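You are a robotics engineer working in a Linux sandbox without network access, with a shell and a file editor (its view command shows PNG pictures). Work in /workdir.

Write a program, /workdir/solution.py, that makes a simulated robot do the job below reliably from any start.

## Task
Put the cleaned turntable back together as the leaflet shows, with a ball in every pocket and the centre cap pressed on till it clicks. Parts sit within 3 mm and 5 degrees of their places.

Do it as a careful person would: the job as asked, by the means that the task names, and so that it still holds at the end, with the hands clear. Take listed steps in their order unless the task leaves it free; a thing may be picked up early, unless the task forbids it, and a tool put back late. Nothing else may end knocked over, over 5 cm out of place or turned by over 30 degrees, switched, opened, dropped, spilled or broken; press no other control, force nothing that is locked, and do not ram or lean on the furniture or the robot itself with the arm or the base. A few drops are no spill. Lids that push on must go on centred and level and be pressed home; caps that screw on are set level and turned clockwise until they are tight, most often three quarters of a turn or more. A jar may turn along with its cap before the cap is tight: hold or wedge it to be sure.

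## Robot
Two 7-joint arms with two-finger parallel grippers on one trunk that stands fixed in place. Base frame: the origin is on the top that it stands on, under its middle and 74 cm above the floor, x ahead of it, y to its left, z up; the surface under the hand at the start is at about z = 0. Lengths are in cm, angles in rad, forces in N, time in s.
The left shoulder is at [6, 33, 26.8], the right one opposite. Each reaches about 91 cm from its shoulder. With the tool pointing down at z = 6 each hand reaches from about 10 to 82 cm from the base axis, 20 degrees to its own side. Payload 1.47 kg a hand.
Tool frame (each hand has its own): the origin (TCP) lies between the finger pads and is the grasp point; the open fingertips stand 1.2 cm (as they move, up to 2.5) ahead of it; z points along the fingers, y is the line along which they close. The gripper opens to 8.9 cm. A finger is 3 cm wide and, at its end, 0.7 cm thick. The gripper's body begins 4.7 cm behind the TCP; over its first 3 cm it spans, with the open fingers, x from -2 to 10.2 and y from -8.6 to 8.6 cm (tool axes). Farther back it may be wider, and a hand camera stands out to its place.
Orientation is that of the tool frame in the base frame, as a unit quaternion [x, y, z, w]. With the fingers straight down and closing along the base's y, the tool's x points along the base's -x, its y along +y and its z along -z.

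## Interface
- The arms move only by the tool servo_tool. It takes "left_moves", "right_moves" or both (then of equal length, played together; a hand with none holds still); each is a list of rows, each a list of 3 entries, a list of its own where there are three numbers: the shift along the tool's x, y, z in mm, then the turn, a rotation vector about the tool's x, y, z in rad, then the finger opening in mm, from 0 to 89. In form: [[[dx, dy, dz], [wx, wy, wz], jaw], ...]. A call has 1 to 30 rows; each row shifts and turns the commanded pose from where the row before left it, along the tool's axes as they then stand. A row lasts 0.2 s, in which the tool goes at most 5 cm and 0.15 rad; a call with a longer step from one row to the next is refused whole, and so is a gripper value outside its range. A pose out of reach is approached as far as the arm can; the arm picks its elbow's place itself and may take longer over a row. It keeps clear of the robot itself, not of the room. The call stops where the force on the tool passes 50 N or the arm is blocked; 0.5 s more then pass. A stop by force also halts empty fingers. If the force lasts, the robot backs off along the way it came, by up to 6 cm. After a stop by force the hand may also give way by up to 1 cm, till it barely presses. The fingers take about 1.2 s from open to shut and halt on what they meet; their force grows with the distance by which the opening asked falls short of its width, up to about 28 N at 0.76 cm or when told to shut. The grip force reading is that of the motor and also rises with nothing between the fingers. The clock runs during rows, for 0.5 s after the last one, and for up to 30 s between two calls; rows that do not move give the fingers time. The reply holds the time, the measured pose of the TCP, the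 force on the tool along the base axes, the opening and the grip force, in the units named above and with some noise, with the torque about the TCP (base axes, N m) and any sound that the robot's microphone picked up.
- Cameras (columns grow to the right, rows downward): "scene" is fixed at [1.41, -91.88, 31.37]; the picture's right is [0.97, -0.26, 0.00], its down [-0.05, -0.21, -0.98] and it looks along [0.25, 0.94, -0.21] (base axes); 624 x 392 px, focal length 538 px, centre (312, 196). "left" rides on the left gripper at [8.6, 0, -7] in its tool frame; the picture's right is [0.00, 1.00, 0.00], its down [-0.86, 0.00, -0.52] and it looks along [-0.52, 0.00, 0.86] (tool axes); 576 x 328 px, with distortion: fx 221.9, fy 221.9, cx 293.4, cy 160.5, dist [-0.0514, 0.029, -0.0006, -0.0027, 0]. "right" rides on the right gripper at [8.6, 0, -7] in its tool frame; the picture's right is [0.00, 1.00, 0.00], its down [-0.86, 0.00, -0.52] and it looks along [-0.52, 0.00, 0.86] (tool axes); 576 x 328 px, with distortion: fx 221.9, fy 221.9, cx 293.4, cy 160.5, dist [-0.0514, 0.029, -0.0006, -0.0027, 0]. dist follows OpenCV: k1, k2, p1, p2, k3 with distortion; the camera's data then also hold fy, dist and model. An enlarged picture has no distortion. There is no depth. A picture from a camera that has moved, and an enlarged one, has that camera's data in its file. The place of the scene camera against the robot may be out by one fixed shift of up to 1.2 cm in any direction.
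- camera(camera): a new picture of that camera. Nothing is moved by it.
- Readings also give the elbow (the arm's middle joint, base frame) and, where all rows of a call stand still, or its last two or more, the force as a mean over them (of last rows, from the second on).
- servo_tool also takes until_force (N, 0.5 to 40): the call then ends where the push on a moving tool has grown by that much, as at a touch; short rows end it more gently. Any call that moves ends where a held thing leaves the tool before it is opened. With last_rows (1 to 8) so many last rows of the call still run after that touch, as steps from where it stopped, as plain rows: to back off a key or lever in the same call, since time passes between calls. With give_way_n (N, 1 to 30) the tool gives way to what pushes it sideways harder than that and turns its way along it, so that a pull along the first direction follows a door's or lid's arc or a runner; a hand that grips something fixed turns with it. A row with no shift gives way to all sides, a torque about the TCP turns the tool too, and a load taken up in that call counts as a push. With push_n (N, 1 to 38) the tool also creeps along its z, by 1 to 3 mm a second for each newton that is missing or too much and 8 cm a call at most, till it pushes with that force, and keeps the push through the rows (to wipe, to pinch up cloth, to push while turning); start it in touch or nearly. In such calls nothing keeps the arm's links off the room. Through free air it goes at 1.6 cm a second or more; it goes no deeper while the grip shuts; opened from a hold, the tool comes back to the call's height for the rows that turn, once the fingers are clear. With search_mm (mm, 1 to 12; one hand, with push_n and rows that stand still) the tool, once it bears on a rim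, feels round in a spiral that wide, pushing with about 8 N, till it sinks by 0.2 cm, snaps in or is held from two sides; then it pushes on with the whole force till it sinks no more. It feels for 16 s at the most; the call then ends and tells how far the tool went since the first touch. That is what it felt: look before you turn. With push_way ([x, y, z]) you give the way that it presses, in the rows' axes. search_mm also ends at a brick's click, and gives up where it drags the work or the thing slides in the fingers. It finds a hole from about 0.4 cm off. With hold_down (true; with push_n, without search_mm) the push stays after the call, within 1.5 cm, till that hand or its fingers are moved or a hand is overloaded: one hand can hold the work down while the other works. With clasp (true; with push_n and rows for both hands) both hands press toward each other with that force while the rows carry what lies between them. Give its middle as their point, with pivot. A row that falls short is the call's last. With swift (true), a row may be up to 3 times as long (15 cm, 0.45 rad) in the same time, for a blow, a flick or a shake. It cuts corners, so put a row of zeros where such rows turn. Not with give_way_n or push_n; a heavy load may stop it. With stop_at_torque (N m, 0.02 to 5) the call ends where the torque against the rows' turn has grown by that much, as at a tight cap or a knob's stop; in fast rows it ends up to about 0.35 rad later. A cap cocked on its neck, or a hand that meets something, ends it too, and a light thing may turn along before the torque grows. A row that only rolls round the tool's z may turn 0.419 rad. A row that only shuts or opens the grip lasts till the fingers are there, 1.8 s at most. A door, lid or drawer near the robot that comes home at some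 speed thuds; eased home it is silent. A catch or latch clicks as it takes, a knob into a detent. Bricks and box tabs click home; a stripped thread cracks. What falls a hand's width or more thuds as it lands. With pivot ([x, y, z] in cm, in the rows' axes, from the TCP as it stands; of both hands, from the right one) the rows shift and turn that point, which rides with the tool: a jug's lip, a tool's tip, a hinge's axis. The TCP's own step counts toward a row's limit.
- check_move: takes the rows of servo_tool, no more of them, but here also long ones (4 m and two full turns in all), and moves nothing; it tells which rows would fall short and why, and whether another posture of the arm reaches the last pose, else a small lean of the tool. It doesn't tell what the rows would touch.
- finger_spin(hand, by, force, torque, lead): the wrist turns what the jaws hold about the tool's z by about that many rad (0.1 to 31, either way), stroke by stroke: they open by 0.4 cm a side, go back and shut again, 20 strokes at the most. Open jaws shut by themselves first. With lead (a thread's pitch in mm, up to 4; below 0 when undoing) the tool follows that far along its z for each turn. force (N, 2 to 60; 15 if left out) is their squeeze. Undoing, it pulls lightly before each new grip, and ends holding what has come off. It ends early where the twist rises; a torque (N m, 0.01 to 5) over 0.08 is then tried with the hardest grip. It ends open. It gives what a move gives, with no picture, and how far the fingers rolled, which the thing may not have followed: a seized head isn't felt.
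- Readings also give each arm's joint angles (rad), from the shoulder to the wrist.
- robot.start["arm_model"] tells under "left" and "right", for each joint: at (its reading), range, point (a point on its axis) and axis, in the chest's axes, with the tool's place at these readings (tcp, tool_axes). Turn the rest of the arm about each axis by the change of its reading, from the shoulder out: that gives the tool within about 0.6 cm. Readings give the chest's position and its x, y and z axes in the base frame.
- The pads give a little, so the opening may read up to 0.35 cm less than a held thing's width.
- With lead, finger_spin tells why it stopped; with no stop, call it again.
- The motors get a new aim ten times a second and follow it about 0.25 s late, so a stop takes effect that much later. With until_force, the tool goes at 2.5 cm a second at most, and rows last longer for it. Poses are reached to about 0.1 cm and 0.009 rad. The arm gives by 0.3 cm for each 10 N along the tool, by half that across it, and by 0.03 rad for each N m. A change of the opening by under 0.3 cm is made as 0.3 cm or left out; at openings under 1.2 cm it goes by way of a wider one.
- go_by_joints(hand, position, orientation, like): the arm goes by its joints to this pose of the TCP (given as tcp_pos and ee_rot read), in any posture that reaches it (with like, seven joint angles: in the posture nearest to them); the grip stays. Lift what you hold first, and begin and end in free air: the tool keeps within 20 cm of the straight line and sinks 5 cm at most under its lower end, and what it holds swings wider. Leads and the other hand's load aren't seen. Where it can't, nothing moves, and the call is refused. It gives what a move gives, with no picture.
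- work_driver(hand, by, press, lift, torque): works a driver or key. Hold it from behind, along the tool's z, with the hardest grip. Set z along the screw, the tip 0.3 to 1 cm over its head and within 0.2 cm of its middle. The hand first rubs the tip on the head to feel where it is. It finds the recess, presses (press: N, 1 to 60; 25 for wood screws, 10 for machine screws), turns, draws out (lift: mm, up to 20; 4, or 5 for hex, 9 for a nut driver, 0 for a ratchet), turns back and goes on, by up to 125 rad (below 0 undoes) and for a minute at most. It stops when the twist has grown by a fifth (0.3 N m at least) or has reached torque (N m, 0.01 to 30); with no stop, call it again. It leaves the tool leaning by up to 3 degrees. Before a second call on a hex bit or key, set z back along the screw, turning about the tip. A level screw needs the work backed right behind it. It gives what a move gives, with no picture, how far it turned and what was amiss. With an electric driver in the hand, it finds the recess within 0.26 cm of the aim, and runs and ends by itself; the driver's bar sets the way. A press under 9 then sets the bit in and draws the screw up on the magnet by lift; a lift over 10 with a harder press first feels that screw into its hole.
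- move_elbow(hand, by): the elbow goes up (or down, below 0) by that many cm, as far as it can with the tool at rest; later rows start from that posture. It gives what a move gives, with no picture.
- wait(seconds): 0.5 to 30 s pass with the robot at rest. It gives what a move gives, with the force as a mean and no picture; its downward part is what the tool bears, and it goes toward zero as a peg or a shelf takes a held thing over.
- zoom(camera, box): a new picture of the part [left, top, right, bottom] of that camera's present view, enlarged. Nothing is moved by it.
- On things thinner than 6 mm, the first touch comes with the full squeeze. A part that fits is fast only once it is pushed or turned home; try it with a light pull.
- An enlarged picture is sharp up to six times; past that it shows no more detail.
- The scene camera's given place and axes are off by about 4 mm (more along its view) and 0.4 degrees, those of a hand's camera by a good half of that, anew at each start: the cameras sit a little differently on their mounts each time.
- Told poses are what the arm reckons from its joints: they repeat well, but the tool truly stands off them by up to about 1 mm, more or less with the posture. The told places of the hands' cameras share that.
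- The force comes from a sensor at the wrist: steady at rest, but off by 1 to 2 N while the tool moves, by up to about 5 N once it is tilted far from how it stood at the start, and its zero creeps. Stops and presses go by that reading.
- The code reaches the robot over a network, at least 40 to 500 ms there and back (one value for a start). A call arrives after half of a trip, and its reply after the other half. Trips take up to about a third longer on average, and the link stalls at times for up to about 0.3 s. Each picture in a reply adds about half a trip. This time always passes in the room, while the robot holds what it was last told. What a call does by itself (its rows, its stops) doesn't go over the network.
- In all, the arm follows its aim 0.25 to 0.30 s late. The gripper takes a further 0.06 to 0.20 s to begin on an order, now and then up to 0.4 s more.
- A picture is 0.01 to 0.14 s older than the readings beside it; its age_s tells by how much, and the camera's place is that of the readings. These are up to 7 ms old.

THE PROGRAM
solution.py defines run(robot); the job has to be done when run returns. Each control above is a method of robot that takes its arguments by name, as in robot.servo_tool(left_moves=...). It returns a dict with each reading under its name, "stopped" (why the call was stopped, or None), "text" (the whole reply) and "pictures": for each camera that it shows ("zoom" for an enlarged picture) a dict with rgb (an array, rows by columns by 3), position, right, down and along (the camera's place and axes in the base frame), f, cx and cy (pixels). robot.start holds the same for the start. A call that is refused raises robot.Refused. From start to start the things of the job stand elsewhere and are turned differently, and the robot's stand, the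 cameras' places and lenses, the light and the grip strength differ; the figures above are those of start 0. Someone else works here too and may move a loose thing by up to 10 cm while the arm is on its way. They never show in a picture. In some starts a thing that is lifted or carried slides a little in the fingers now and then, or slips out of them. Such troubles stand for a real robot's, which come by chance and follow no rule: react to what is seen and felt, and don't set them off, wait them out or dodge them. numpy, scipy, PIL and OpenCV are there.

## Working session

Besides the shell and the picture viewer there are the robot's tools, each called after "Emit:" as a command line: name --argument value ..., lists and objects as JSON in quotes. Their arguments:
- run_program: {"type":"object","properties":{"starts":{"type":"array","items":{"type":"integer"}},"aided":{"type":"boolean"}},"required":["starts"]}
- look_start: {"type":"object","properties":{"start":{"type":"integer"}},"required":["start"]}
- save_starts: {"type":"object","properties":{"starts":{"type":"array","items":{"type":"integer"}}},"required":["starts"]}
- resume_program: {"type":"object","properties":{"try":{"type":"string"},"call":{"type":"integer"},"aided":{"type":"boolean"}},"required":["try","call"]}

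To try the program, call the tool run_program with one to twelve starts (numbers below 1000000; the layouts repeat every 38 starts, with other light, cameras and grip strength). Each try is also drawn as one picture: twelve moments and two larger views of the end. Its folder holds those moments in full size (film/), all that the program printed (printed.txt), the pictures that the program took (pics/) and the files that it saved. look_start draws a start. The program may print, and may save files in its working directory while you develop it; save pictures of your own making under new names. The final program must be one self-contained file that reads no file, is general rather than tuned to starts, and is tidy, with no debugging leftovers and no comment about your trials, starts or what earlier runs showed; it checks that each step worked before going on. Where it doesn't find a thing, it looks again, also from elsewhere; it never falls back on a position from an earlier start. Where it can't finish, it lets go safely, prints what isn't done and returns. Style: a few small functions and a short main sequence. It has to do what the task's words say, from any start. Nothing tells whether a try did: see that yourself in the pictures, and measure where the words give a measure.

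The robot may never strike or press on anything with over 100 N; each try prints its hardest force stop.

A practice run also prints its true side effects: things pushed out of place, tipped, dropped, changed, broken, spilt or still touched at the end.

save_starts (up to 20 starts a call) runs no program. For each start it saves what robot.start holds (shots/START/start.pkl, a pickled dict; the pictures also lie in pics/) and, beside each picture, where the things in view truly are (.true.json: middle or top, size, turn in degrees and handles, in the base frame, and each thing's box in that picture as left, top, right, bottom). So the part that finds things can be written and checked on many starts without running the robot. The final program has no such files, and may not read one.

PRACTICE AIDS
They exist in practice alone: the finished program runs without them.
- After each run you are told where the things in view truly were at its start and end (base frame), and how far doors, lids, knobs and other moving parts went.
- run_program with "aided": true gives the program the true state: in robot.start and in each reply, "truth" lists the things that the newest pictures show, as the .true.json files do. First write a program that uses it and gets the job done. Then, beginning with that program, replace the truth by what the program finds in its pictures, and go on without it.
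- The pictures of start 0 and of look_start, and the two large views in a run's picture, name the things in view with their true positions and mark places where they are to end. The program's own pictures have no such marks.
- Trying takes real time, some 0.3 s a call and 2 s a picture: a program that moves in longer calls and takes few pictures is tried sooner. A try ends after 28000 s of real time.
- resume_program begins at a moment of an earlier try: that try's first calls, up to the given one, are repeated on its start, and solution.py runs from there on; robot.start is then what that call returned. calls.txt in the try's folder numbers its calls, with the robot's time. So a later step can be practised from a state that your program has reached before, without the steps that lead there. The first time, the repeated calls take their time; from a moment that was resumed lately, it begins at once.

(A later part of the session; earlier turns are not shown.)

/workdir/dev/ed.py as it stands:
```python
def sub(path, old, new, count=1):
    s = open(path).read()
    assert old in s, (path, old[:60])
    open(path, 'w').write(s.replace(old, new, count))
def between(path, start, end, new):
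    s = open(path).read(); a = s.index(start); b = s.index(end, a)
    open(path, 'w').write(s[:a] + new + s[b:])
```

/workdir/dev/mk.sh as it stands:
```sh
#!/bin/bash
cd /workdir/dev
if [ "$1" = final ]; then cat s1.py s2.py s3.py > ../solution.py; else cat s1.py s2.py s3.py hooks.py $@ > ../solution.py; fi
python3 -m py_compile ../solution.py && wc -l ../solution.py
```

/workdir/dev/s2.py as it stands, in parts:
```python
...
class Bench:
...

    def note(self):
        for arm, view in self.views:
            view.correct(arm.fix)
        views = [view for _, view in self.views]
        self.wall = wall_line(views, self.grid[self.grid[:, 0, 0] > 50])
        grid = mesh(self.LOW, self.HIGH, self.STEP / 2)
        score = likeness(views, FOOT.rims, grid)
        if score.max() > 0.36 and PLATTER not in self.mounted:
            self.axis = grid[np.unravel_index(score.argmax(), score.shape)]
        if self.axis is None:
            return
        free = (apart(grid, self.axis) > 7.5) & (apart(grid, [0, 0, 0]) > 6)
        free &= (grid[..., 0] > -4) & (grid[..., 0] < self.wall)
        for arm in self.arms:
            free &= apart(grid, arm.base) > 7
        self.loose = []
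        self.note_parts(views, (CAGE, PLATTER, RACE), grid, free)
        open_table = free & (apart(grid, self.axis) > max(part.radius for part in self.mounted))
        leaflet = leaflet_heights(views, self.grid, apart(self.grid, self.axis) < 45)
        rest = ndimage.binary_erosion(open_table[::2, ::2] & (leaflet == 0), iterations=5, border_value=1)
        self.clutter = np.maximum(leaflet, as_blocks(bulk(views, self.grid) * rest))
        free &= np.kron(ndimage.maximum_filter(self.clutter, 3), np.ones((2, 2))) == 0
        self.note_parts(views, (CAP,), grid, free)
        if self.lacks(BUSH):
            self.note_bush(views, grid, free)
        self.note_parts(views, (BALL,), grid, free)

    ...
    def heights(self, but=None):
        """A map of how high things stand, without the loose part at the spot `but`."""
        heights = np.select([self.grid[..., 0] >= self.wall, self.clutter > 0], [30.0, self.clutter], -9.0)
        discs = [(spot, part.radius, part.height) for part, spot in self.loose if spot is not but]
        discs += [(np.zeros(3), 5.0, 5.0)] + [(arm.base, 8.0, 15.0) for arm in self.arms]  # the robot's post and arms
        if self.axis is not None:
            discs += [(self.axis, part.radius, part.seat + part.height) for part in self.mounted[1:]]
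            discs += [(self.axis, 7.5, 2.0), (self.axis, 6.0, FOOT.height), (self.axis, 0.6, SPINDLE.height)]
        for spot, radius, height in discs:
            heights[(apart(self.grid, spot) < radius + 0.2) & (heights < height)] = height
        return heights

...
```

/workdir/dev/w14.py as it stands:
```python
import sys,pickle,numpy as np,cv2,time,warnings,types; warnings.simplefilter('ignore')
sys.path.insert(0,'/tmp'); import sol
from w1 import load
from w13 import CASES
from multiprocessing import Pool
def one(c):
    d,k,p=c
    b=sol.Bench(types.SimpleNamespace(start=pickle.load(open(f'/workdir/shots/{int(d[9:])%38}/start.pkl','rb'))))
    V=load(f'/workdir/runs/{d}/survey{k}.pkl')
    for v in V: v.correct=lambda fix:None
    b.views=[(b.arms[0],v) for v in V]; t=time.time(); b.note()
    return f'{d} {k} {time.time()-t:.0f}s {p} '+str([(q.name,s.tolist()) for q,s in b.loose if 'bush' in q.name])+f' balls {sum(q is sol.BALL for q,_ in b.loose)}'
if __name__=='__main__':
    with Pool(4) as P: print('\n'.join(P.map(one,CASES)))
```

```bash
cd /workdir/dev && python3 - <<'EOF'
from ed import *
sub('s2.py','''    def note(self):
        for arm''','''    def note(self):
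        """Works out from the survey's views where the wall, the foot and all else stand."""
        for arm''')
sub('s2.py','''        if self.axis is None:
            return
        free = (apart''','''        if self.axis is not None:
            self.note_things(views, grid)

    def note_things(self, views, grid):
        """Notes the broad parts first, then what else is in the way, and the small parts in the room that is left."""
        free = (apart''')
EOF
./mk.sh final; awk 'length>120{print FNR": "length}' ../solution.py; cp ../solution.py /tmp/sol.py; sed -i 's/P.map(one,CASES)/P.map(one,CASES[::6])/' w14.py; python3 w14.py; cp ../solution.py final_a.py; md5sum ../solution.py
```

```text
1193 ../solution.py
042_start155 2 12s (32.2, 19.2) [('bush', [32.0, 19.25, 6.0])] balls 8
042_start160 5 12s (32.9, 21.5) [('bush', [33.0, 21.5, 6.0])] balls 8
042_start161 3 21s (14.4, -13.6) [('fallen bush', [14.5, -13.5, 0.4])] balls 8
042_start156 2 16s (50.4, 16) [('fallen bush', [50.25, 16.0, 0.0])] balls 8
2a51e841adb5f026e6dab49a25e65403  ../solution.py
```

Emit:
run_program --starts '[200,201,202,203,204,205,206,207,208,209,210,211]'

```text
start 200: the program ran to its end; ended at 895 s after 415 calls; force stops 0; side effects: none; picture: runs/044_start200/film.png
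truly, at the start (base frame, cm): brass bush middle [49.8, -29.7, 1.9], turned 137.0 degrees; ball cage middle [18.1, -44.8, 0.7], turned -12.0 degrees; steel ball middle [43.7, -50.4, 0.8], turned -78.0 degrees; steel ball middle [52.9, -36.1, 0.8], turned 11.0 degrees; steel ball middle [35.1, -25.9, 0.8], turned 97.0 degrees; steel ball middle [19.2, -22.3, 0.8], turned 70.0 degrees; steel ball middle [32.6, -48.4, 0.8], turned 167.0 degrees; steel ball middle [48.9, -11.6, 0.8], turned 12.0 degrees; steel ball middle [47.2, -23.6, 0.8], turned 52.0 degrees; steel ball middle [48.7, -17.3, 0.8], turned -96.0 degrees; top race middle [16.4, -1.5, 0.9], turned 153.0 degrees; turntable platter middle [28.5, 27.0, 1.5], turned 84.0 degrees; centre cap middle [40.6, 3.1, 0.6], turned -30.0 degrees; leaflet middle [63.0, -11.1, 13.3], turned -89.0 degrees; ball holder middle [42.1, -38.5, 0.7], turned -90.0 degrees; turntable foot middle [33.6, -13.0, 5.3], turned -90.0 degrees
truly, at the end (base frame, cm): ball cage middle [33.6, -13.0, 6.8], turned 41.0 degrees; top race middle [33.7, -13.0, 8.5], turned 116.0 degrees; turntable platter middle [33.6, -13.0, 9.4], turned 141.0 degrees; centre cap middle [33.6, -13.0, 10.4], turned -50.0 degrees; sugar rose middle [26.4, 58.5, 2.7], turned -90.0 degrees; sugar rose middle [31.6, 63.7, 2.7], turned -90.0 degrees; cake candle middle [31.6, 58.5, 5.0], turned -90.0 degrees; sugar rose middle [26.4, 53.3, 2.7], turned -90.0 degrees; cake candle middle [36.8, 63.7, 5.0], turned -90.0 degrees; cake candle middle [31.6, 53.3, 5.0], turned -90.0 degrees; decoration block middle [31.6, 58.5, 1.5], turned -90.0 degrees; cake candle middle [36.8, 58.5, 5.0], turned -90.0 degrees; heart topper middle [36.8, 53.3, 5.4], turned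 -90.0 degrees
Once more, as the fingers did not close on the cage.
The turntable is together, and its cap has clicked.

start 201: the program ran to its end; ended at 775 s after 406 calls; force stops 0; side effects: none; picture: runs/044_start201/film.png
truly, at the start (base frame, cm): brass bush middle [46.5, -21.1, 1.9], turned 29.0 degrees; ball cage middle [16.2, -6.3, 0.7], turned -91.0 degrees; steel ball middle [24.8, 0.7, 0.8], turned -153.0 degrees; steel ball middle [41.3, 0.0, 0.8], turned 97.0 degrees; steel ball middle [8.5, 11.0, 0.8], turned 98.0 degrees; steel ball middle [29.3, -5.0, 0.8], turned -161.0 degrees; steel ball middle [33.4, 1.1, 0.8], turned -175.0 degrees; steel ball middle [47.1, -16.4, 0.8], turned -169.0 degrees; top race middle [34.5, 28.9, 0.9], turned -25.0 degrees; turntable platter middle [19.6, 48.2, 1.5], turned -91.0 degrees; centre cap middle [41.4, 11.7, 0.6], turned 138.0 degrees; leaflet middle [57.5, 9.3, 13.3], turned -90.0 degrees; ball holder middle [37.1, -13.5, 0.7], turned -90.0 degrees; turntable foot middle [28.6, 12.0, 5.3], turned -90.0 degrees
truly, at the end (base frame, cm): ball cage middle [28.6, 12.1, 6.7], turned -97.0 degrees; steel ball middle [32.0, 14.8, 6.8], turned -162.0 degrees; steel ball middle [31.2, 8.7, 6.8], turned 178.0 degrees; steel ball middle [29.1, 16.3, 6.8], turned 94.0 degrees; steel ball middle [32.7, 11.5, 6.8], turned -134.0 degrees; top race middle [28.6, 12.1, 8.5], turned -60.0 degrees; turntable platter middle [28.6, 12.0, 9.4], turned -62.0 degrees; centre cap middle [28.6, 12.0, 10.4], turned 152.0 degrees; sugar rose middle [21.4, 78.3, 2.7], turned -90.0 degrees; cake candle middle [26.6, 78.3, 5.0], turned -90.0 degrees; sugar rose middle [21.4, 83.5, 2.7],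 turned -90.0 degrees; cake candle middle [26.6, 83.5, 5.0], turned -90.0 degrees; heart topper middle [31.8, 78.3, 5.4], turned -90.0 degrees; cake candle middle [31.8, 83.5, 5.0], turned -90.0 degrees; sugar rose middle [26.6, 88.7, 2.7], turned -90.0 degrees; decoration block middle [26.6, 83.5, 1.5], turned -90.0 degrees
The turntable is together, and its cap has clicked.

start 202: the program ran to its end; ended at 771 s after 412 calls; force stops 0; side effects: none; picture: runs/044_start202/film.png
truly, at the start (base frame, cm): brass bush middle [22.7, 9.7, 1.9], turned 57.0 degrees; ball cage middle [13.2, -0.1, 0.7], turned -8.0 degrees; steel ball middle [26.5, -6.9, 0.8], turned 45.0 degrees; steel ball middle [22.0, -14.5, 0.8], turned 89.0 degrees; steel ball middle [30.8, -6.8, 0.8], turned -26.0 degrees; steel ball middle [31.2, -11.6, 0.8], turned -67.0 degrees; steel ball middle [36.8, 6.9, 0.8], turned 71.0 degrees; steel ball middle [50.8, -15.1, 0.8], turned -117.0 degrees; steel ball middle [40.9, -24.1, 0.8], turned 149.0 degrees; steel ball middle [59.9, -19.3, 0.8], turned -1.0 degrees; top race middle [33.9, 34.4, 0.9], turned -96.0 degrees; turntable platter middle [29.9, 58.7, 1.5], turned 126.0 degrees; centre cap middle [15.7, 24.4, 0.6], turned 158.0 degrees; ball holder middle [42.1, -8.5, 0.7], turned -90.0 degrees; turntable foot middle [33.6, 17.0, 5.3], turned -90.0 degrees; leaflet middle [62.8, 17.6, 13.3], turned -90.0 degrees
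truly, at the end (base frame, cm): brass bush middle [33.6, 17.0, 7.9], turned 79.0 degrees; ball cage middle [33.6, 17.0, 6.7], turned 37.0 degrees; steel ball middle [30.9, 20.4, 6.8], turned 76.0 degrees; top race middle [33.5, 17.0, 8.5], turned -133.0 degrees; turntable platter middle [33.6, 17.0, 9.4], turned 34.0 degrees; centre cap middle [33.6, 17.0, 10.4], turned 122.0 degrees; sugar rose middle [26.4, 83.3, 2.7], turned -90.0 degrees; cake candle middle [31.6, 83.3, 5.0], turned -90.0 degrees; sugar rose middle [26.4, 88.5, 2.7], turned -90.0 degrees; cake candle middle [31.6, 88.5, 5.0], turned -90.0 degrees; heart topper middle [36.8, 83.3, 5.4], turned -90.0 degrees; decoration block middle [31.6, 88.5, 1.5], turned -90.0 degrees; cake candle middle [36.8, 88.5, 5.0], turned -90.0 degrees; chocolate brownie middle [30.6, -60.0, 1.1], turned -96.0 degrees
The turntable is together, and its cap has clicked.

start 203: the program ran to its end; ended at 968 s after 463 calls; force stops 0; side effects: none; picture: runs/044_start203/film.png
truly, at the start (base frame, cm): brass bush middle [24.4, 1.1, 1.9], turned -51.0 degrees; ball cage middle [11.2, -10.9, 0.7], turned -10.0 degrees; steel ball middle [21.6, -4.7, 0.8], turned -150.0 degrees; steel ball middle [17.5, 1.6, 0.8], turned 13.0 degrees; steel ball middle [49.1, 18.6, 0.8], turned 25.0 degrees; steel ball middle [54.2, -16.4, 0.8], turned 104.0 degrees; steel ball middle [40.0, 24.0, 0.8], turned 59.0 degrees; steel ball middle [48.6, -5.4, 0.8], turned 2.0 degrees; steel ball middle [33.1, -23.5, 0.8], turned -59.0 degrees; steel ball middle [28.2, -5.1, 0.8], turned -96.0 degrees; top race middle [38.6, 33.1, 0.9], turned 173.0 degrees; turntable platter middle [36.7, 53.3, 1.5],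 turned -180.0 degrees; centre cap middle [20.6, 20.3, 0.6], turned -70.0 degrees; leaflet middle [63.5, 12.0, 13.3], turned -90.0 degrees; ball holder middle [42.1, -13.5, 0.7], turned -90.0 degrees; turntable foot middle [33.6, 12.0, 5.3], turned -90.0 degrees
truly, at the end (base frame, cm): brass bush middle [33.6, 12.0, 7.9], turned -39.0 degrees; top race middle [33.6, 12.0, 8.5], turned 101.0 degrees; turntable platter middle [33.6, 12.0, 9.4], turned 63.0 degrees; centre cap middle [33.6, 12.0, 10.4], turned -117.0 degrees; sugar rose middle [26.4, 78.3, 2.7], turned -90.0 degrees; sugar rose middle [26.4, 83.5, 2.7], turned -90.0 degrees; cake candle middle [31.6, 78.3, 5.0], turned -90.0 degrees; cake candle middle [31.6, 83.5, 5.0], turned -90.0 degrees; heart topper middle [36.8, 78.3, 5.4], turned -90.0 degrees; sugar rose middle [31.6, 88.7, 2.7], turned -90.0 degrees; decoration block middle [31.6, 83.5, 1.5], turned -90.0 degrees; chocolate brownie middle [30.6, -65.0, 1.1], turned -96.0 degrees; cake candle middle [36.8, 83.5, 5.0], turned -90.0 degrees; cake candle middle [36.8, 88.7, 5.0], turned -90.0 degrees
Once more, as the centre cap does not go on.
The turntable is together, and its cap has clicked.

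start 204: the program ran to its end; ended at 1290 s after 632 calls; force stops 0; side effects: none; picture: runs/044_start204/film.png
truly, at the start (base frame, cm): brass bush middle [5.1, -9.8, 1.9], turned 80.0 degrees; ball cage middle [23.9, -21.1, 0.7], turned 1.0 degrees; steel ball middle [32.9, -20.8, 0.8], turned -119.0 degrees; steel ball middle [45.5, -12.9, 0.8], turned 167.0 degrees; steel ball middle [31.1, -34.0, 0.8], turned -105.0 degrees; steel ball middle [44.6, -43.2, 0.8], turned 176.0 degrees; steel ball middle [22.3, -12.0, 0.8], turned 74.0 degrees; steel ball middle [46.2, -5.3, 0.8], turned -146.0 degrees; steel ball middle [52.4, -26.8, 0.8], turned 15.0 degrees; steel ball middle [50.5, -10.0, 0.8], turned -120.0 degrees; top race middle [37.3, 13.5, 0.9], turned -96.0 degrees; turntable platter middle [46.5, 35.5, 1.5], turned 105.0 degrees; ball holder middle [42.1, -28.5, 0.7], turned -90.0 degrees; leaflet middle [63.5, -3.0, 13.3], turned -90.0 degrees; turntable foot middle [33.6, -3.0, 5.3], turned -90.0 degrees
truly, at the end (base frame, cm): ball cage middle [33.6, -3.0, 6.7], turned 26.0 degrees; steel ball middle [37.2, -1.2, 6.8], turned -179.0 degrees; steel ball middle [37.6, -4.4, 6.8], turned -126.0 degrees; top race middle [33.6, -3.0, 8.5], turned -105.0 degrees; turntable platter middle [49.3, 2.7, 4.6], turned 102.0 degrees; centre cap middle [15.0, 0.8, 0.6], turned -113.0 degrees; sugar rose middle [26.4, 68.5, 2.7], turned -90.0 degrees; sugar rose middle [26.4, 63.3, 2.7], turned -90.0 degrees; cake candle middle [31.6, 68.5, 5.0], turned -90.0 degrees; sugar rose middle [31.6, 73.7, 2.7], turned -90.0 degrees; cake candle middle [31.6, 63.3, 5.0], turned -90.0 degrees; chocolate brownie middle [30.6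, -80.0, 1.1], turned -96.0 degrees; cake candle middle [36.8, 73.7, 5.0], turned -90.0 degrees; heart topper middle [36.8, 63.3, 5.4], turned -90.0 degrees; decoration block middle [31.6, 68.5, 1.5], turned -90.0 degrees; cake candle middle [36.8, 68.5, 5.0], turned -90.0 degrees
Once more, as the platter does not go on.
Once more, as the left arm was stopped on its way.
Once more, as the platter is not felt at its seat.
Once more, as the platter is not where it was seen.
Once more, as the platter is not where it was seen.
Once more, as the platter is not felt at its seat.
Once more, as the platter is not felt at its seat.
Stopped, as the platter is not felt at its seat. Not mounted: platter, centre cap

start 205: the program ran to its end; ended at 790 s after 409 calls; force stops 0; side effects: none; picture: runs/044_start205/film.png
truly, at the start (base frame, cm): brass bush middle [20.8, 7.8, 1.9], turned 38.0 degrees; ball cage middle [18.2, -20.1, 0.7], turned -141.0 degrees; steel ball middle [14.3, -8.1, 0.8], turned 122.0 degrees; steel ball middle [54.9, -20.1, 0.8], turned 55.0 degrees; steel ball middle [38.3, -3.3, 0.8], turned -72.0 degrees; steel ball middle [45.3, -6.6, 0.8], turned -31.0 degrees; steel ball middle [26.6, -5.6, 0.8], turned 167.0 degrees; steel ball middle [47.0, 6.2, 0.8], turned -5.0 degrees; steel ball middle [18.2, -3.8, 0.8], turned -114.0 degrees; steel ball middle [42.1, -34.5, 0.8], turned 48.0 degrees; top race middle [42.7, 23.4, 0.9], turned -79.0 degrees; turntable platter middle [40.9, 45.1, 1.5], turned -111.0 degrees; centre cap middle [17.5, 14.6, 0.6], turned -163.0 degrees; turntable foot middle [33.6, 7.0, 5.3], turned -90.0 degrees; ball holder middle [42.1, -18.5, 0.7], turned -90.0 degrees; leaflet middle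 [62.5, 7.6, 13.3], turned -88.0 degrees
truly, at the end (base frame, cm): brass bush middle [33.6, 7.0, 7.9], turned 56.0 degrees; steel ball middle [37.4, 9.0, 6.8], turned -6.0 degrees; top race middle [33.7, 7.1, 8.5], turned -107.0 degrees; turntable platter middle [33.6, 7.0, 9.4], turned -167.0 degrees; centre cap middle [33.6, 7.0, 10.4], turned 177.0 degrees; sugar rose middle [26.4, 73.3, 2.7], turned -90.0 degrees; sugar rose middle [26.4, 78.5, 2.7], turned -90.0 degrees; cake candle middle [31.6, 73.3, 5.0], turned -90.0 degrees; cake candle middle [31.6, 78.5, 5.0], turned -90.0 degrees; heart topper middle [36.8, 73.3, 5.4], turned -90.0 degrees; chocolate brownie middle [30.6, -70.0, 1.1], turned -96.0 degrees; decoration block middle [31.6, 78.5, 1.5], turned -90.0 degrees; cake candle middle [36.8, 78.5, 5.0], turned -90.0 degrees; cake candle middle [36.8, 83.7, 5.0], turned -90.0 degrees
The turntable is together, and its cap has clicked.

start 206: the program ran to its end; ended at 818 s after 411 calls; force stops 0; side effects: none; picture: runs/044_start206/film.png
truly, at the start (base frame, cm): brass bush middle [36.3, -28.3, 1.9], turned 97.0 degrees; ball cage middle [21.8, -12.8, 0.7], turned -25.0 degrees; steel ball middle [48.5, -1.8, 0.8], turned 84.0 degrees; steel ball middle [45.8, 20.9, 0.8], turned -98.0 degrees; steel ball middle [49.7, -12.7, 0.8], turned 145.0 degrees; steel ball middle [21.2, 9.0, 0.8], turned -114.0 degrees; steel ball middle [49.4, -6.2, 0.8], turned -35.0 degrees; steel ball middle [34.0, -0.7, 0.8], turned -52.0 degrees; steel ball middle [45.4, 6.0, 0.8], turned -15.0 degrees; steel ball middle [13.4, 9.9, 0.8], turned -153.0 degrees; top race middle [38.7, 30.3, 0.9], turned -94.0 degrees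; turntable platter middle [24.8, 49.0, 1.5], turned -85.0 degrees; centre cap middle [15.2, 23.7, 0.6], turned -160.0 degrees; ball holder middle [42.1, -13.5, 0.7], turned -90.0 degrees; turntable foot middle [33.6, 12.0, 5.3], turned -90.0 degrees; leaflet middle [63.5, 12.0, 13.3], turned -90.0 degrees
truly, at the end (base frame, cm): steel ball middle [35.6, 8.3, 6.8], turned 122.0 degrees; steel ball middle [35.0, 16.0, 6.8], turned -85.0 degrees; steel ball middle [31.6, 15.8, 6.8], turned -171.0 degrees; steel ball middle [29.9, 10.1, 6.8], turned 53.0 degrees; steel ball middle [37.6, 10.8, 6.8], turned 12.0 degrees; steel ball middle [29.6, 13.3, 6.8], turned 108.0 degrees; top race middle [33.6, 12.0, 8.5], turned -123.0 degrees; turntable platter middle [33.5, 12.0, 9.4], turned -58.0 degrees; centre cap middle [33.6, 12.0, 10.4], turned -148.0 degrees; sugar rose middle [26.4, 78.3, 2.7], turned -90.0 degrees; sugar rose middle [26.4, 83.5, 2.7], turned -90.0 degrees; cake candle middle [31.6, 78.3, 5.0], turned -90.0 degrees; cake candle middle [31.6, 83.5, 5.0], turned -90.0 degrees; heart topper middle [36.8, 78.3, 5.4], turned -90.0 degrees; decoration block middle [31.6, 83.5, 1.5], turned -90.0 degrees; chocolate brownie middle [30.6, -65.0, 1.1], turned -96.0 degrees
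The turntable is together, and its cap has clicked.

start 207: the program ran to its end; ended at 793 s after 445 calls; force stops 0; side effects: none; picture: runs/044_start207/film.png
truly, at the start (base frame, cm): brass bush middle [49.7, 3.9, 1.9], turned -26.0 degrees; ball cage middle [27.8, -4.9, 0.7], turned -62.0 degrees; steel ball middle [24.9, -15.3, 0.8], turned -23.0 degrees; steel ball middle [50.5, -6.5, 0.8], turned -156.0 degrees; steel ball middle [50.8, -2.4, 0.8], turned -111.0 degrees; steel ball middle [18.9, 22.2, 0.8], turned 144.0 degrees; steel ball middle [21.2, -16.4, 0.8], turned -92.0 degrees; steel ball middle [38.7, -24.3, 0.8], turned 141.0 degrees; steel ball middle [47.7, 18.1, 0.8], turned -6.0 degrees; top race middle [46.1, 33.9, 0.9], turned -99.0 degrees; turntable platter middle [18.7, 54.1, 1.5], turned -53.0 degrees; centre cap middle [30.5, 29.9, 0.6], turned 84.0 degrees; ball holder middle [42.1, -8.5, 0.7], turned -90.0 degrees; leaflet middle [63.5, 17.0, 13.3], turned -90.0 degrees; turntable foot middle [33.6, 17.0, 5.3], turned -90.0 degrees
truly, at the end (base frame, cm): brass bush middle [33.6, 17.0, 7.9], turned 24.0 degrees; ball cage middle [33.7, 16.9, 6.7], turned -32.0 degrees; top race middle [33.6, 17.0, 8.5], turned -131.0 degrees; turntable platter middle [33.6, 16.9, 9.4], turned -53.0 degrees; centre cap middle [33.6, 17.0, 10.4], turned 59.0 degrees; sugar rose middle [26.4, 83.3, 2.7], turned -90.0 degrees; cake candle middle [31.6, 83.3, 5.0], turned -90.0 degrees; sugar rose middle [26.4, 88.5, 2.7], turned -90.0 degrees; cake candle middle [31.6, 88.5, 5.0], turned -90.0 degrees; heart topper middle [36.8, 83.3, 5.4], turned -90.0 degrees; decoration block middle [31.6, 88.5, 1.5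], turned -90.0 degrees; chocolate brownie middle [30.6, -60.0, 1.1], turned -96.0 degrees; cake candle middle [36.8, 88.5, 5.0], turned -90.0 degrees; cake candle middle [36.8, 93.7, 5.0], turned -90.0 degrees
Once more, as the right arm was stopped on its way.
The turntable is together, and its cap has clicked.

start 208: the program ran to its end; ended at 816 s after 407 calls; force stops 0; side effects: none; picture: runs/044_start208/film.png
truly, at the start (base frame, cm): brass bush middle [47.2, 2.9, 1.9], turned 76.0 degrees; ball cage middle [19.3, -6.0, 0.7], turned 60.0 degrees; steel ball middle [53.9, -15.2, 0.8], turned 77.0 degrees; steel ball middle [45.1, 18.2, 0.8], turned -138.0 degrees; steel ball middle [50.4, -2.8, 0.8], turned 133.0 degrees; steel ball middle [33.0, 1.8, 0.8], turned 89.0 degrees; steel ball middle [38.7, -0.6, 0.8], turned -29.0 degrees; top race middle [41.9, 30.5, 0.9], turned 177.0 degrees; turntable platter middle [34.3, 52.5, 1.5], turned -23.0 degrees; centre cap middle [14.3, 22.1, 0.6], turned -79.0 degrees; ball holder middle [42.1, -13.5, 0.7], turned -90.0 degrees; leaflet middle [63.5, 12.0, 13.3], turned -90.0 degrees; turntable foot middle [33.6, 12.0, 5.3], turned -90.0 degrees
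truly, at the end (base frame, cm): brass bush middle [33.6, 12.0, 7.9], turned 75.0 degrees; ball cage middle [33.7, 12.0, 6.8], turned 96.0 degrees; steel ball middle [33.3, 16.1, 6.8], turned 129.0 degrees; steel ball middle [37.8, 12.4, 6.8], turned -171.0 degrees; steel ball middle [30.4, 14.6, 6.8], turned 144.0 degrees; steel ball middle [36.2, 15.3, 6.8], turned -68.0 degrees; top race middle [33.6, 12.0, 8.5], turned 144.0 degrees; turntable platter middle [33.6, 12.0, 9.4], turned -108.0 degrees; centre cap middle [33.6, 12.0, 10.4], turned -62.0 degrees; sugar rose middle [26.4, 78.3, 2.7], turned -90.0 degrees; sugar rose middle [26.4, 83.5, 2.7], turned -90.0 degrees; cake candle middle [31.6, 78.3, 5.0], turned -90.0 degrees; cake candle middle [31.6, 83.5, 5.0], turned -90.0 degrees; heart topper middle [36.8, 78.3, 5.4], turned -90.0 degrees; decoration block middle [31.6, 83.5, 1.5], turned -90.0 degrees; cake candle middle [36.8, 83.5, 5.0], turned -90.0 degrees
The turntable is together, and its cap has clicked.

start 209: the program ran to its end; ended at 706 s after 396 calls; force stops 0; side effects: none; picture: runs/044_start209/film.png
truly, at the start (base frame, cm): brass bush middle [26.7, 21.5, 1.9], turned -145.0 degrees; ball cage middle [24.2, -28.0, 0.7], turned 118.0 degrees; steel ball middle [43.9, -3.1, 0.8], turned -68.0 degrees; steel ball middle [47.8, 10.3, 0.8], turned -134.0 degrees; steel ball middle [53.7, -26.1, 0.8], turned -16.0 degrees; steel ball middle [21.2, 2.8, 0.8], turned -177.0 degrees; steel ball middle [49.4, -4.2, 0.8], turned 96.0 degrees; steel ball middle [8.5, 0.8, 0.8], turned -115.0 degrees; steel ball middle [45.1, 5.9, 0.8], turned 15.0 degrees; steel ball middle [50.1, -25.5, 0.8], turned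 -40.0 degrees; top race middle [36.0, 23.9, 0.9], turned -102.0 degrees; turntable platter middle [42.1, 45.5, 1.5], turned -84.0 degrees; centre cap middle [21.2, 19.9, 0.6], turned -71.0 degrees; ball holder middle [42.1, -18.5, 0.7], turned -90.0 degrees; turntable foot middle [33.6, 7.0, 5.3], turned -90.0 degrees; leaflet middle [63.0, 8.9, 13.3], turned -89.0 degrees
truly, at the end (base frame, cm): brass bush middle [33.6, 7.0, 7.9], turned -101.0 degrees; steel ball middle [36.0, 10.6, 6.8], turned -93.0 degrees; steel ball middle [32.7, 11.2, 6.8], turned -116.0 degrees; steel ball middle [30.1, 9.3, 6.8], turned -177.0 degrees; steel ball middle [37.8, 8.0, 6.8], turned 63.0 degrees; top race middle [33.6, 7.0, 8.5], turned -128.0 degrees; turntable platter middle [33.6, 7.0, 9.4], turned -140.0 degrees; centre cap middle [33.6, 7.0, 10.4], turned -90.0 degrees; sugar rose middle [26.4, 73.3, 2.7], turned -90.0 degrees; sugar rose middle [26.4, 78.5, 2.7], turned -90.0 degrees; cake candle middle [31.6, 73.3, 5.0], turned -90.0 degrees; cake candle middle [31.6, 78.5, 5.0], turned -90.0 degrees; heart topper middle [36.8, 73.3, 5.4], turned -90.0 degrees; sugar rose middle [31.6, 83.7, 2.7], turned -90.0 degrees; decoration block middle [31.6, 78.5, 1.5], turned -90.0 degrees; chocolate brownie middle [30.6, -70.0, 1.1], turned -96.0 degrees
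The turntable is together, and its cap has clicked.

start 210: the program ran to its end; ended at 729 s after 396 calls; force stops 0; side effects: none; picture: runs/044_start210/film.png
truly, at the start (base frame, cm): brass bush middle [14.2, -21.7, 1.9], turned 82.0 degrees; ball cage middle [27.0, -43.0, 0.7], turned -173.0 degrees; steel ball middle [53.0, -38.6, 0.8], turned 96.0 degrees; steel ball middle [38.9, -26.9, 0.8], turned -53.0 degrees; steel ball middle [37.2, -52.6, 0.8], turned 16.0 degrees; steel ball middle [54.7, -50.3, 0.8], turned -177.0 degrees; steel ball middle [23.3, -24.9, 0.8], turned -24.0 degrees; steel ball middle [43.6, -22.4, 0.8], turned 78.0 degrees; steel ball middle [58.4, -38.5, 0.8], turned -48.0 degrees; steel ball middle [50.1, -32.1, 0.8], turned -75.0 degrees; top race middle [44.9, 3.9, 0.9], turned -75.0 degrees; turntable platter middle [21.1, 11.5, 1.5], turned 157.0 degrees; centre cap middle [21.9, -10.7, 0.6], turned 86.0 degrees; turntable foot middle [33.6, -13.0, 5.3], turned -90.0 degrees; ball holder middle [42.1, -38.5, 0.7], turned -90.0 degrees; leaflet middle [63.5, -13.0, 13.3], turned -90.0 degrees
truly, at the end (base frame, cm): ball cage middle [33.7, -12.9, 6.7], turned -112.0 degrees; top race middle [33.6, -12.9, 8.5], turned -82.0 degrees; turntable platter middle [33.6, -13.0, 9.4], turned -173.0 degrees; centre cap middle [33.6, -13.0, 10.4], turned 10.0 degrees; sugar rose middle [26.4, 58.5, 2.7], turned -90.0 degrees; sugar rose middle [31.6, 63.7, 2.7], turned -90.0 degrees; cake candle middle [31.6, 58.5, 5.0], turned -90.0 degrees; sugar rose middle [26.4, 53.3, 2.7], turned -90.0 degrees; cake candle middle [36.8, 63.7, 5.0], turned -90.0 degrees; chocolate brownie middle [30.6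, -90.0, 1.1], turned -96.0 degrees; cake candle middle [31.6, 53.3, 5.0], turned -90.0 degrees; decoration block middle [31.6, 58.5, 1.5], turned -90.0 degrees; cake candle middle [36.8, 58.5, 5.0], turned -90.0 degrees; heart topper middle [36.8, 53.3, 5.4], turned -90.0 degrees
The turntable is together, and its cap has clicked.

start 211: the program ran to its end; ended at 1023 s after 475 calls; force stops 0; side effects: none; picture: runs/044_start211/film.png
truly, at the start (base frame, cm): brass bush middle [12.2, 0.8, 1.9], turned 32.0 degrees; ball cage middle [16.5, -17.5, 0.7], turned 75.0 degrees; steel ball middle [31.4, -34.8, 0.8], turned 79.0 degrees; steel ball middle [40.3, 3.1, 0.8], turned 164.0 degrees; steel ball middle [45.5, 3.4, 0.8], turned -114.0 degrees; steel ball middle [8.5, 5.1, 0.8], turned -111.0 degrees; steel ball middle [41.5, 19.7, 0.8], turned -179.0 degrees; steel ball middle [17.3, 3.3, 0.8], turned -63.0 degrees; steel ball middle [22.4, -34.0, 0.8], turned -11.0 degrees; steel ball middle [45.6, -23.1, 0.8], turned 127.0 degrees; top race middle [30.9, 24.2, 0.9], turned -98.0 degrees; turntable platter middle [25.0, 44.4, 1.5], turned 83.0 degrees; centre cap middle [30.6, -6.1, 0.6], turned 171.0 degrees; leaflet middle [58.5, 7.0, 13.3], turned -90.0 degrees; ball holder middle [37.1, -18.5, 0.7], turned -90.0 degrees; turntable foot middle [28.6, 7.0, 5.3], turned -90.0 degrees
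truly, at the end (base frame, cm): brass bush middle [28.6, 7.0, 7.9], turned 59.0 degrees; ball cage middle [28.6, 7.1, 6.7], turned 118.0 degrees; steel ball middle [29.7, 11.1, 6.8], turned 125.0 degrees; top race middle [28.7, 7.0, 8.5], turned -128.0 degrees; turntable platter middle [28.6, 7.0, 9.4], turned 112.0 degrees; centre cap middle [28.6, 7.0, 10.4], turned -180.0 degrees; sugar rose middle [21.4, 73.3, 2.7], turned -90.0 degrees; sugar rose middle [21.4, 78.5, 2.7], turned -90.0 degrees; cake candle middle [26.6, 73.3, 5.0], turned -90.0 degrees; cake candle middle [26.6, 78.5, 5.0], turned -90.0 degrees; heart topper middle [31.8, 73.3, 5.4], turned -90.0 degrees; sugar rose middle [26.6, 83.7, 2.7], turned -90.0 degrees; cake candle middle [31.8, 78.5, 5.0], turned -90.0 degrees; decoration block middle [26.6, 78.5, 1.5], turned -90.0 degrees; cake candle middle [31.8, 83.7, 5.0], turned -90.0 degrees; chocolate brownie middle [25.6, -70.0, 1.1], turned -96.0 degrees
Once more, as the cage is not felt at its seat.
The turntable is together, and its cap has clicked.
```

```bash
cd /workdir; ls runs | tail -20; ls runs/044_start204; cat runs/044_start204/printed.txt; cat runs/044_start204/calls.txt | head -150
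```

```text
042_start160
042_start161
043_start155
043_start159
043_start160
043_start161
043_start162
043_start166
044_start200
044_start201
044_start202
044_start203
044_start204
044_start205
044_start206
044_start207
044_start208
044_start209
044_start210
044_start211
calls.txt
film
film.png
pics
printed.txt
solution.py
Once more, as the platter does not go on.
Once more, as the left arm was stopped on its way.
Once more, as the platter is not felt at its seat.
Once more, as the platter is not where it was seen.
Once more, as the platter is not where it was seen.
Once more, as the platter is not felt at its seat.
Once more, as the platter is not felt at its seat.
Stopped, as the platter is not felt at its seat. Not mounted: platter, centre cap
1 0.8 s servo_tool
2 1.8 s servo_tool
3 5.6 s go_by_joints
4 9.2 s go_by_joints
5 9.3 s check_move
6 10.6 s servo_tool
7 10.7 s check_move
8 14.1 s servo_tool
9 15.3 s go_by_joints
10 19.9 s servo_tool
11 20.0 s camera
12 25.9 s servo_tool
13 26.0 s camera
14 29.5 s servo_tool
15 29.6 s camera
16 35.5 s servo_tool
17 35.6 s camera
18 35.8 s check_move
19 37.1 s servo_tool
20 37.2 s check_move
21 43.2 s servo_tool
22 44.4 s go_by_joints
23 50.2 s servo_tool
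24 50.4 s camera
25 56.3 s servo_tool
26 56.5 s camera
27 59.9 s servo_tool
28 60.0 s camera
29 66.0 s servo_tool
30 66.1 s camera
31 76.0 s servo_tool
32 76.1 s zoom
33 78.6 s servo_tool
34 78.7 s zoom
35 82.3 s servo_tool
36 82.4 s zoom
37 85.9 s servo_tool
38 86.0 s zoom
39 88.6 s servo_tool
40 88.7 s zoom
41 88.9 s check_move
42 90.3 s servo_tool
43 90.5 s check_move
44 97.1 s servo_tool
45 98.1 s servo_tool
46 104.8 s servo_tool
47 106.4 s servo_tool
48 106.5 s zoom
49 109.0 s servo_tool
50 109.1 s zoom
51 112.7 s servo_tool
52 112.8 s zoom
53 116.3 s servo_tool
54 116.5 s zoom
55 119.2 s servo_tool
56 119.3 s zoom
57 126.4 s check_move
58 126.5 s check_move
59 131.9 s servo_tool
60 132.0 s zoom
61 132.9 s servo_tool
62 136.2 s servo_tool
63 137.6 s servo_tool
64 138.7 s servo_tool
65 138.8 s check_move
66 138.9 s check_move
67 143.2 s servo_tool
68 143.2 s zoom
69 145.2 s servo_tool
70 151.8 s servo_tool
71 153.3 s servo_tool
72 154.3 s servo_tool
73 154.5 s check_move
74 154.6 s check_move
75 157.3 s servo_tool
76 157.4 s zoom
77 157.9 s check_move
78 158.0 s check_move
79 160.6 s servo_tool
80 160.7 s zoom
81 161.6 s servo_tool
82 164.8 s servo_tool
83 166.3 s servo_tool
84 167.3 s servo_tool
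85 167.4 s check_move
86 167.7 s check_move
87 171.5 s servo_tool
88 171.6 s zoom
89 173.5 s servo_tool
90 177.0 s servo_tool
91 178.0 s servo_tool
92 179.0 s servo_tool
93 179.2 s check_move
94 179.3 s check_move
95 181.5 s servo_tool
96 182.4 s servo_tool
97 185.4 s servo_tool
98 190.6 s servo_tool
99 195.9 s servo_tool
100 201.1 s servo_tool
101 206.3 s servo_tool
102 211.6 s servo_tool
103 216.8 s servo_tool
104 222.2 s servo_tool
105 223.5 s servo_tool
106 225.1 s wait
107 225.2 s check_move
108 225.3 s check_move
109 227.8 s servo_tool
110 227.9 s zoom
111 228.1 s zoom
112 228.5 s check_move
113 228.6 s check_move
114 231.4 s servo_tool
115 231.5 s zoom
116 232.4 s servo_tool
117 235.6 s servo_tool
118 237.1 s servo_tool
119 238.1 s servo_tool
120 238.3 s check_move
121 238.4 s check_move
122 242.0 s servo_tool
123 244.8 s servo_tool
124 245.9 s servo_tool
125 246.9 s servo_tool
126 247.0 s check_move
127 247.2 s check_move
128 249.8 s servo_tool
129 249.9 s zoom
130 250.1 s zoom
131 250.4 s check_move
132 252.3 s servo_tool
133 252.4 s check_move
134 258.3 s servo_tool
135 258.4 s check_move
136 258.5 s check_move
137 265.6 s servo_tool
138 266.9 s servo_tool
139 267.0 s zoom
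140 267.9 s servo_tool
141 271.2 s servo_tool
142 272.6 s servo_tool
143 273.6 s servo_tool
144 273.8 s check_move
145 273.9 s check_move
146 277.6 s servo_tool
147 280.4 s servo_tool
148 281.6 s servo_tool
149 282.7 s servo_tool
150 282.8 s check_move
```

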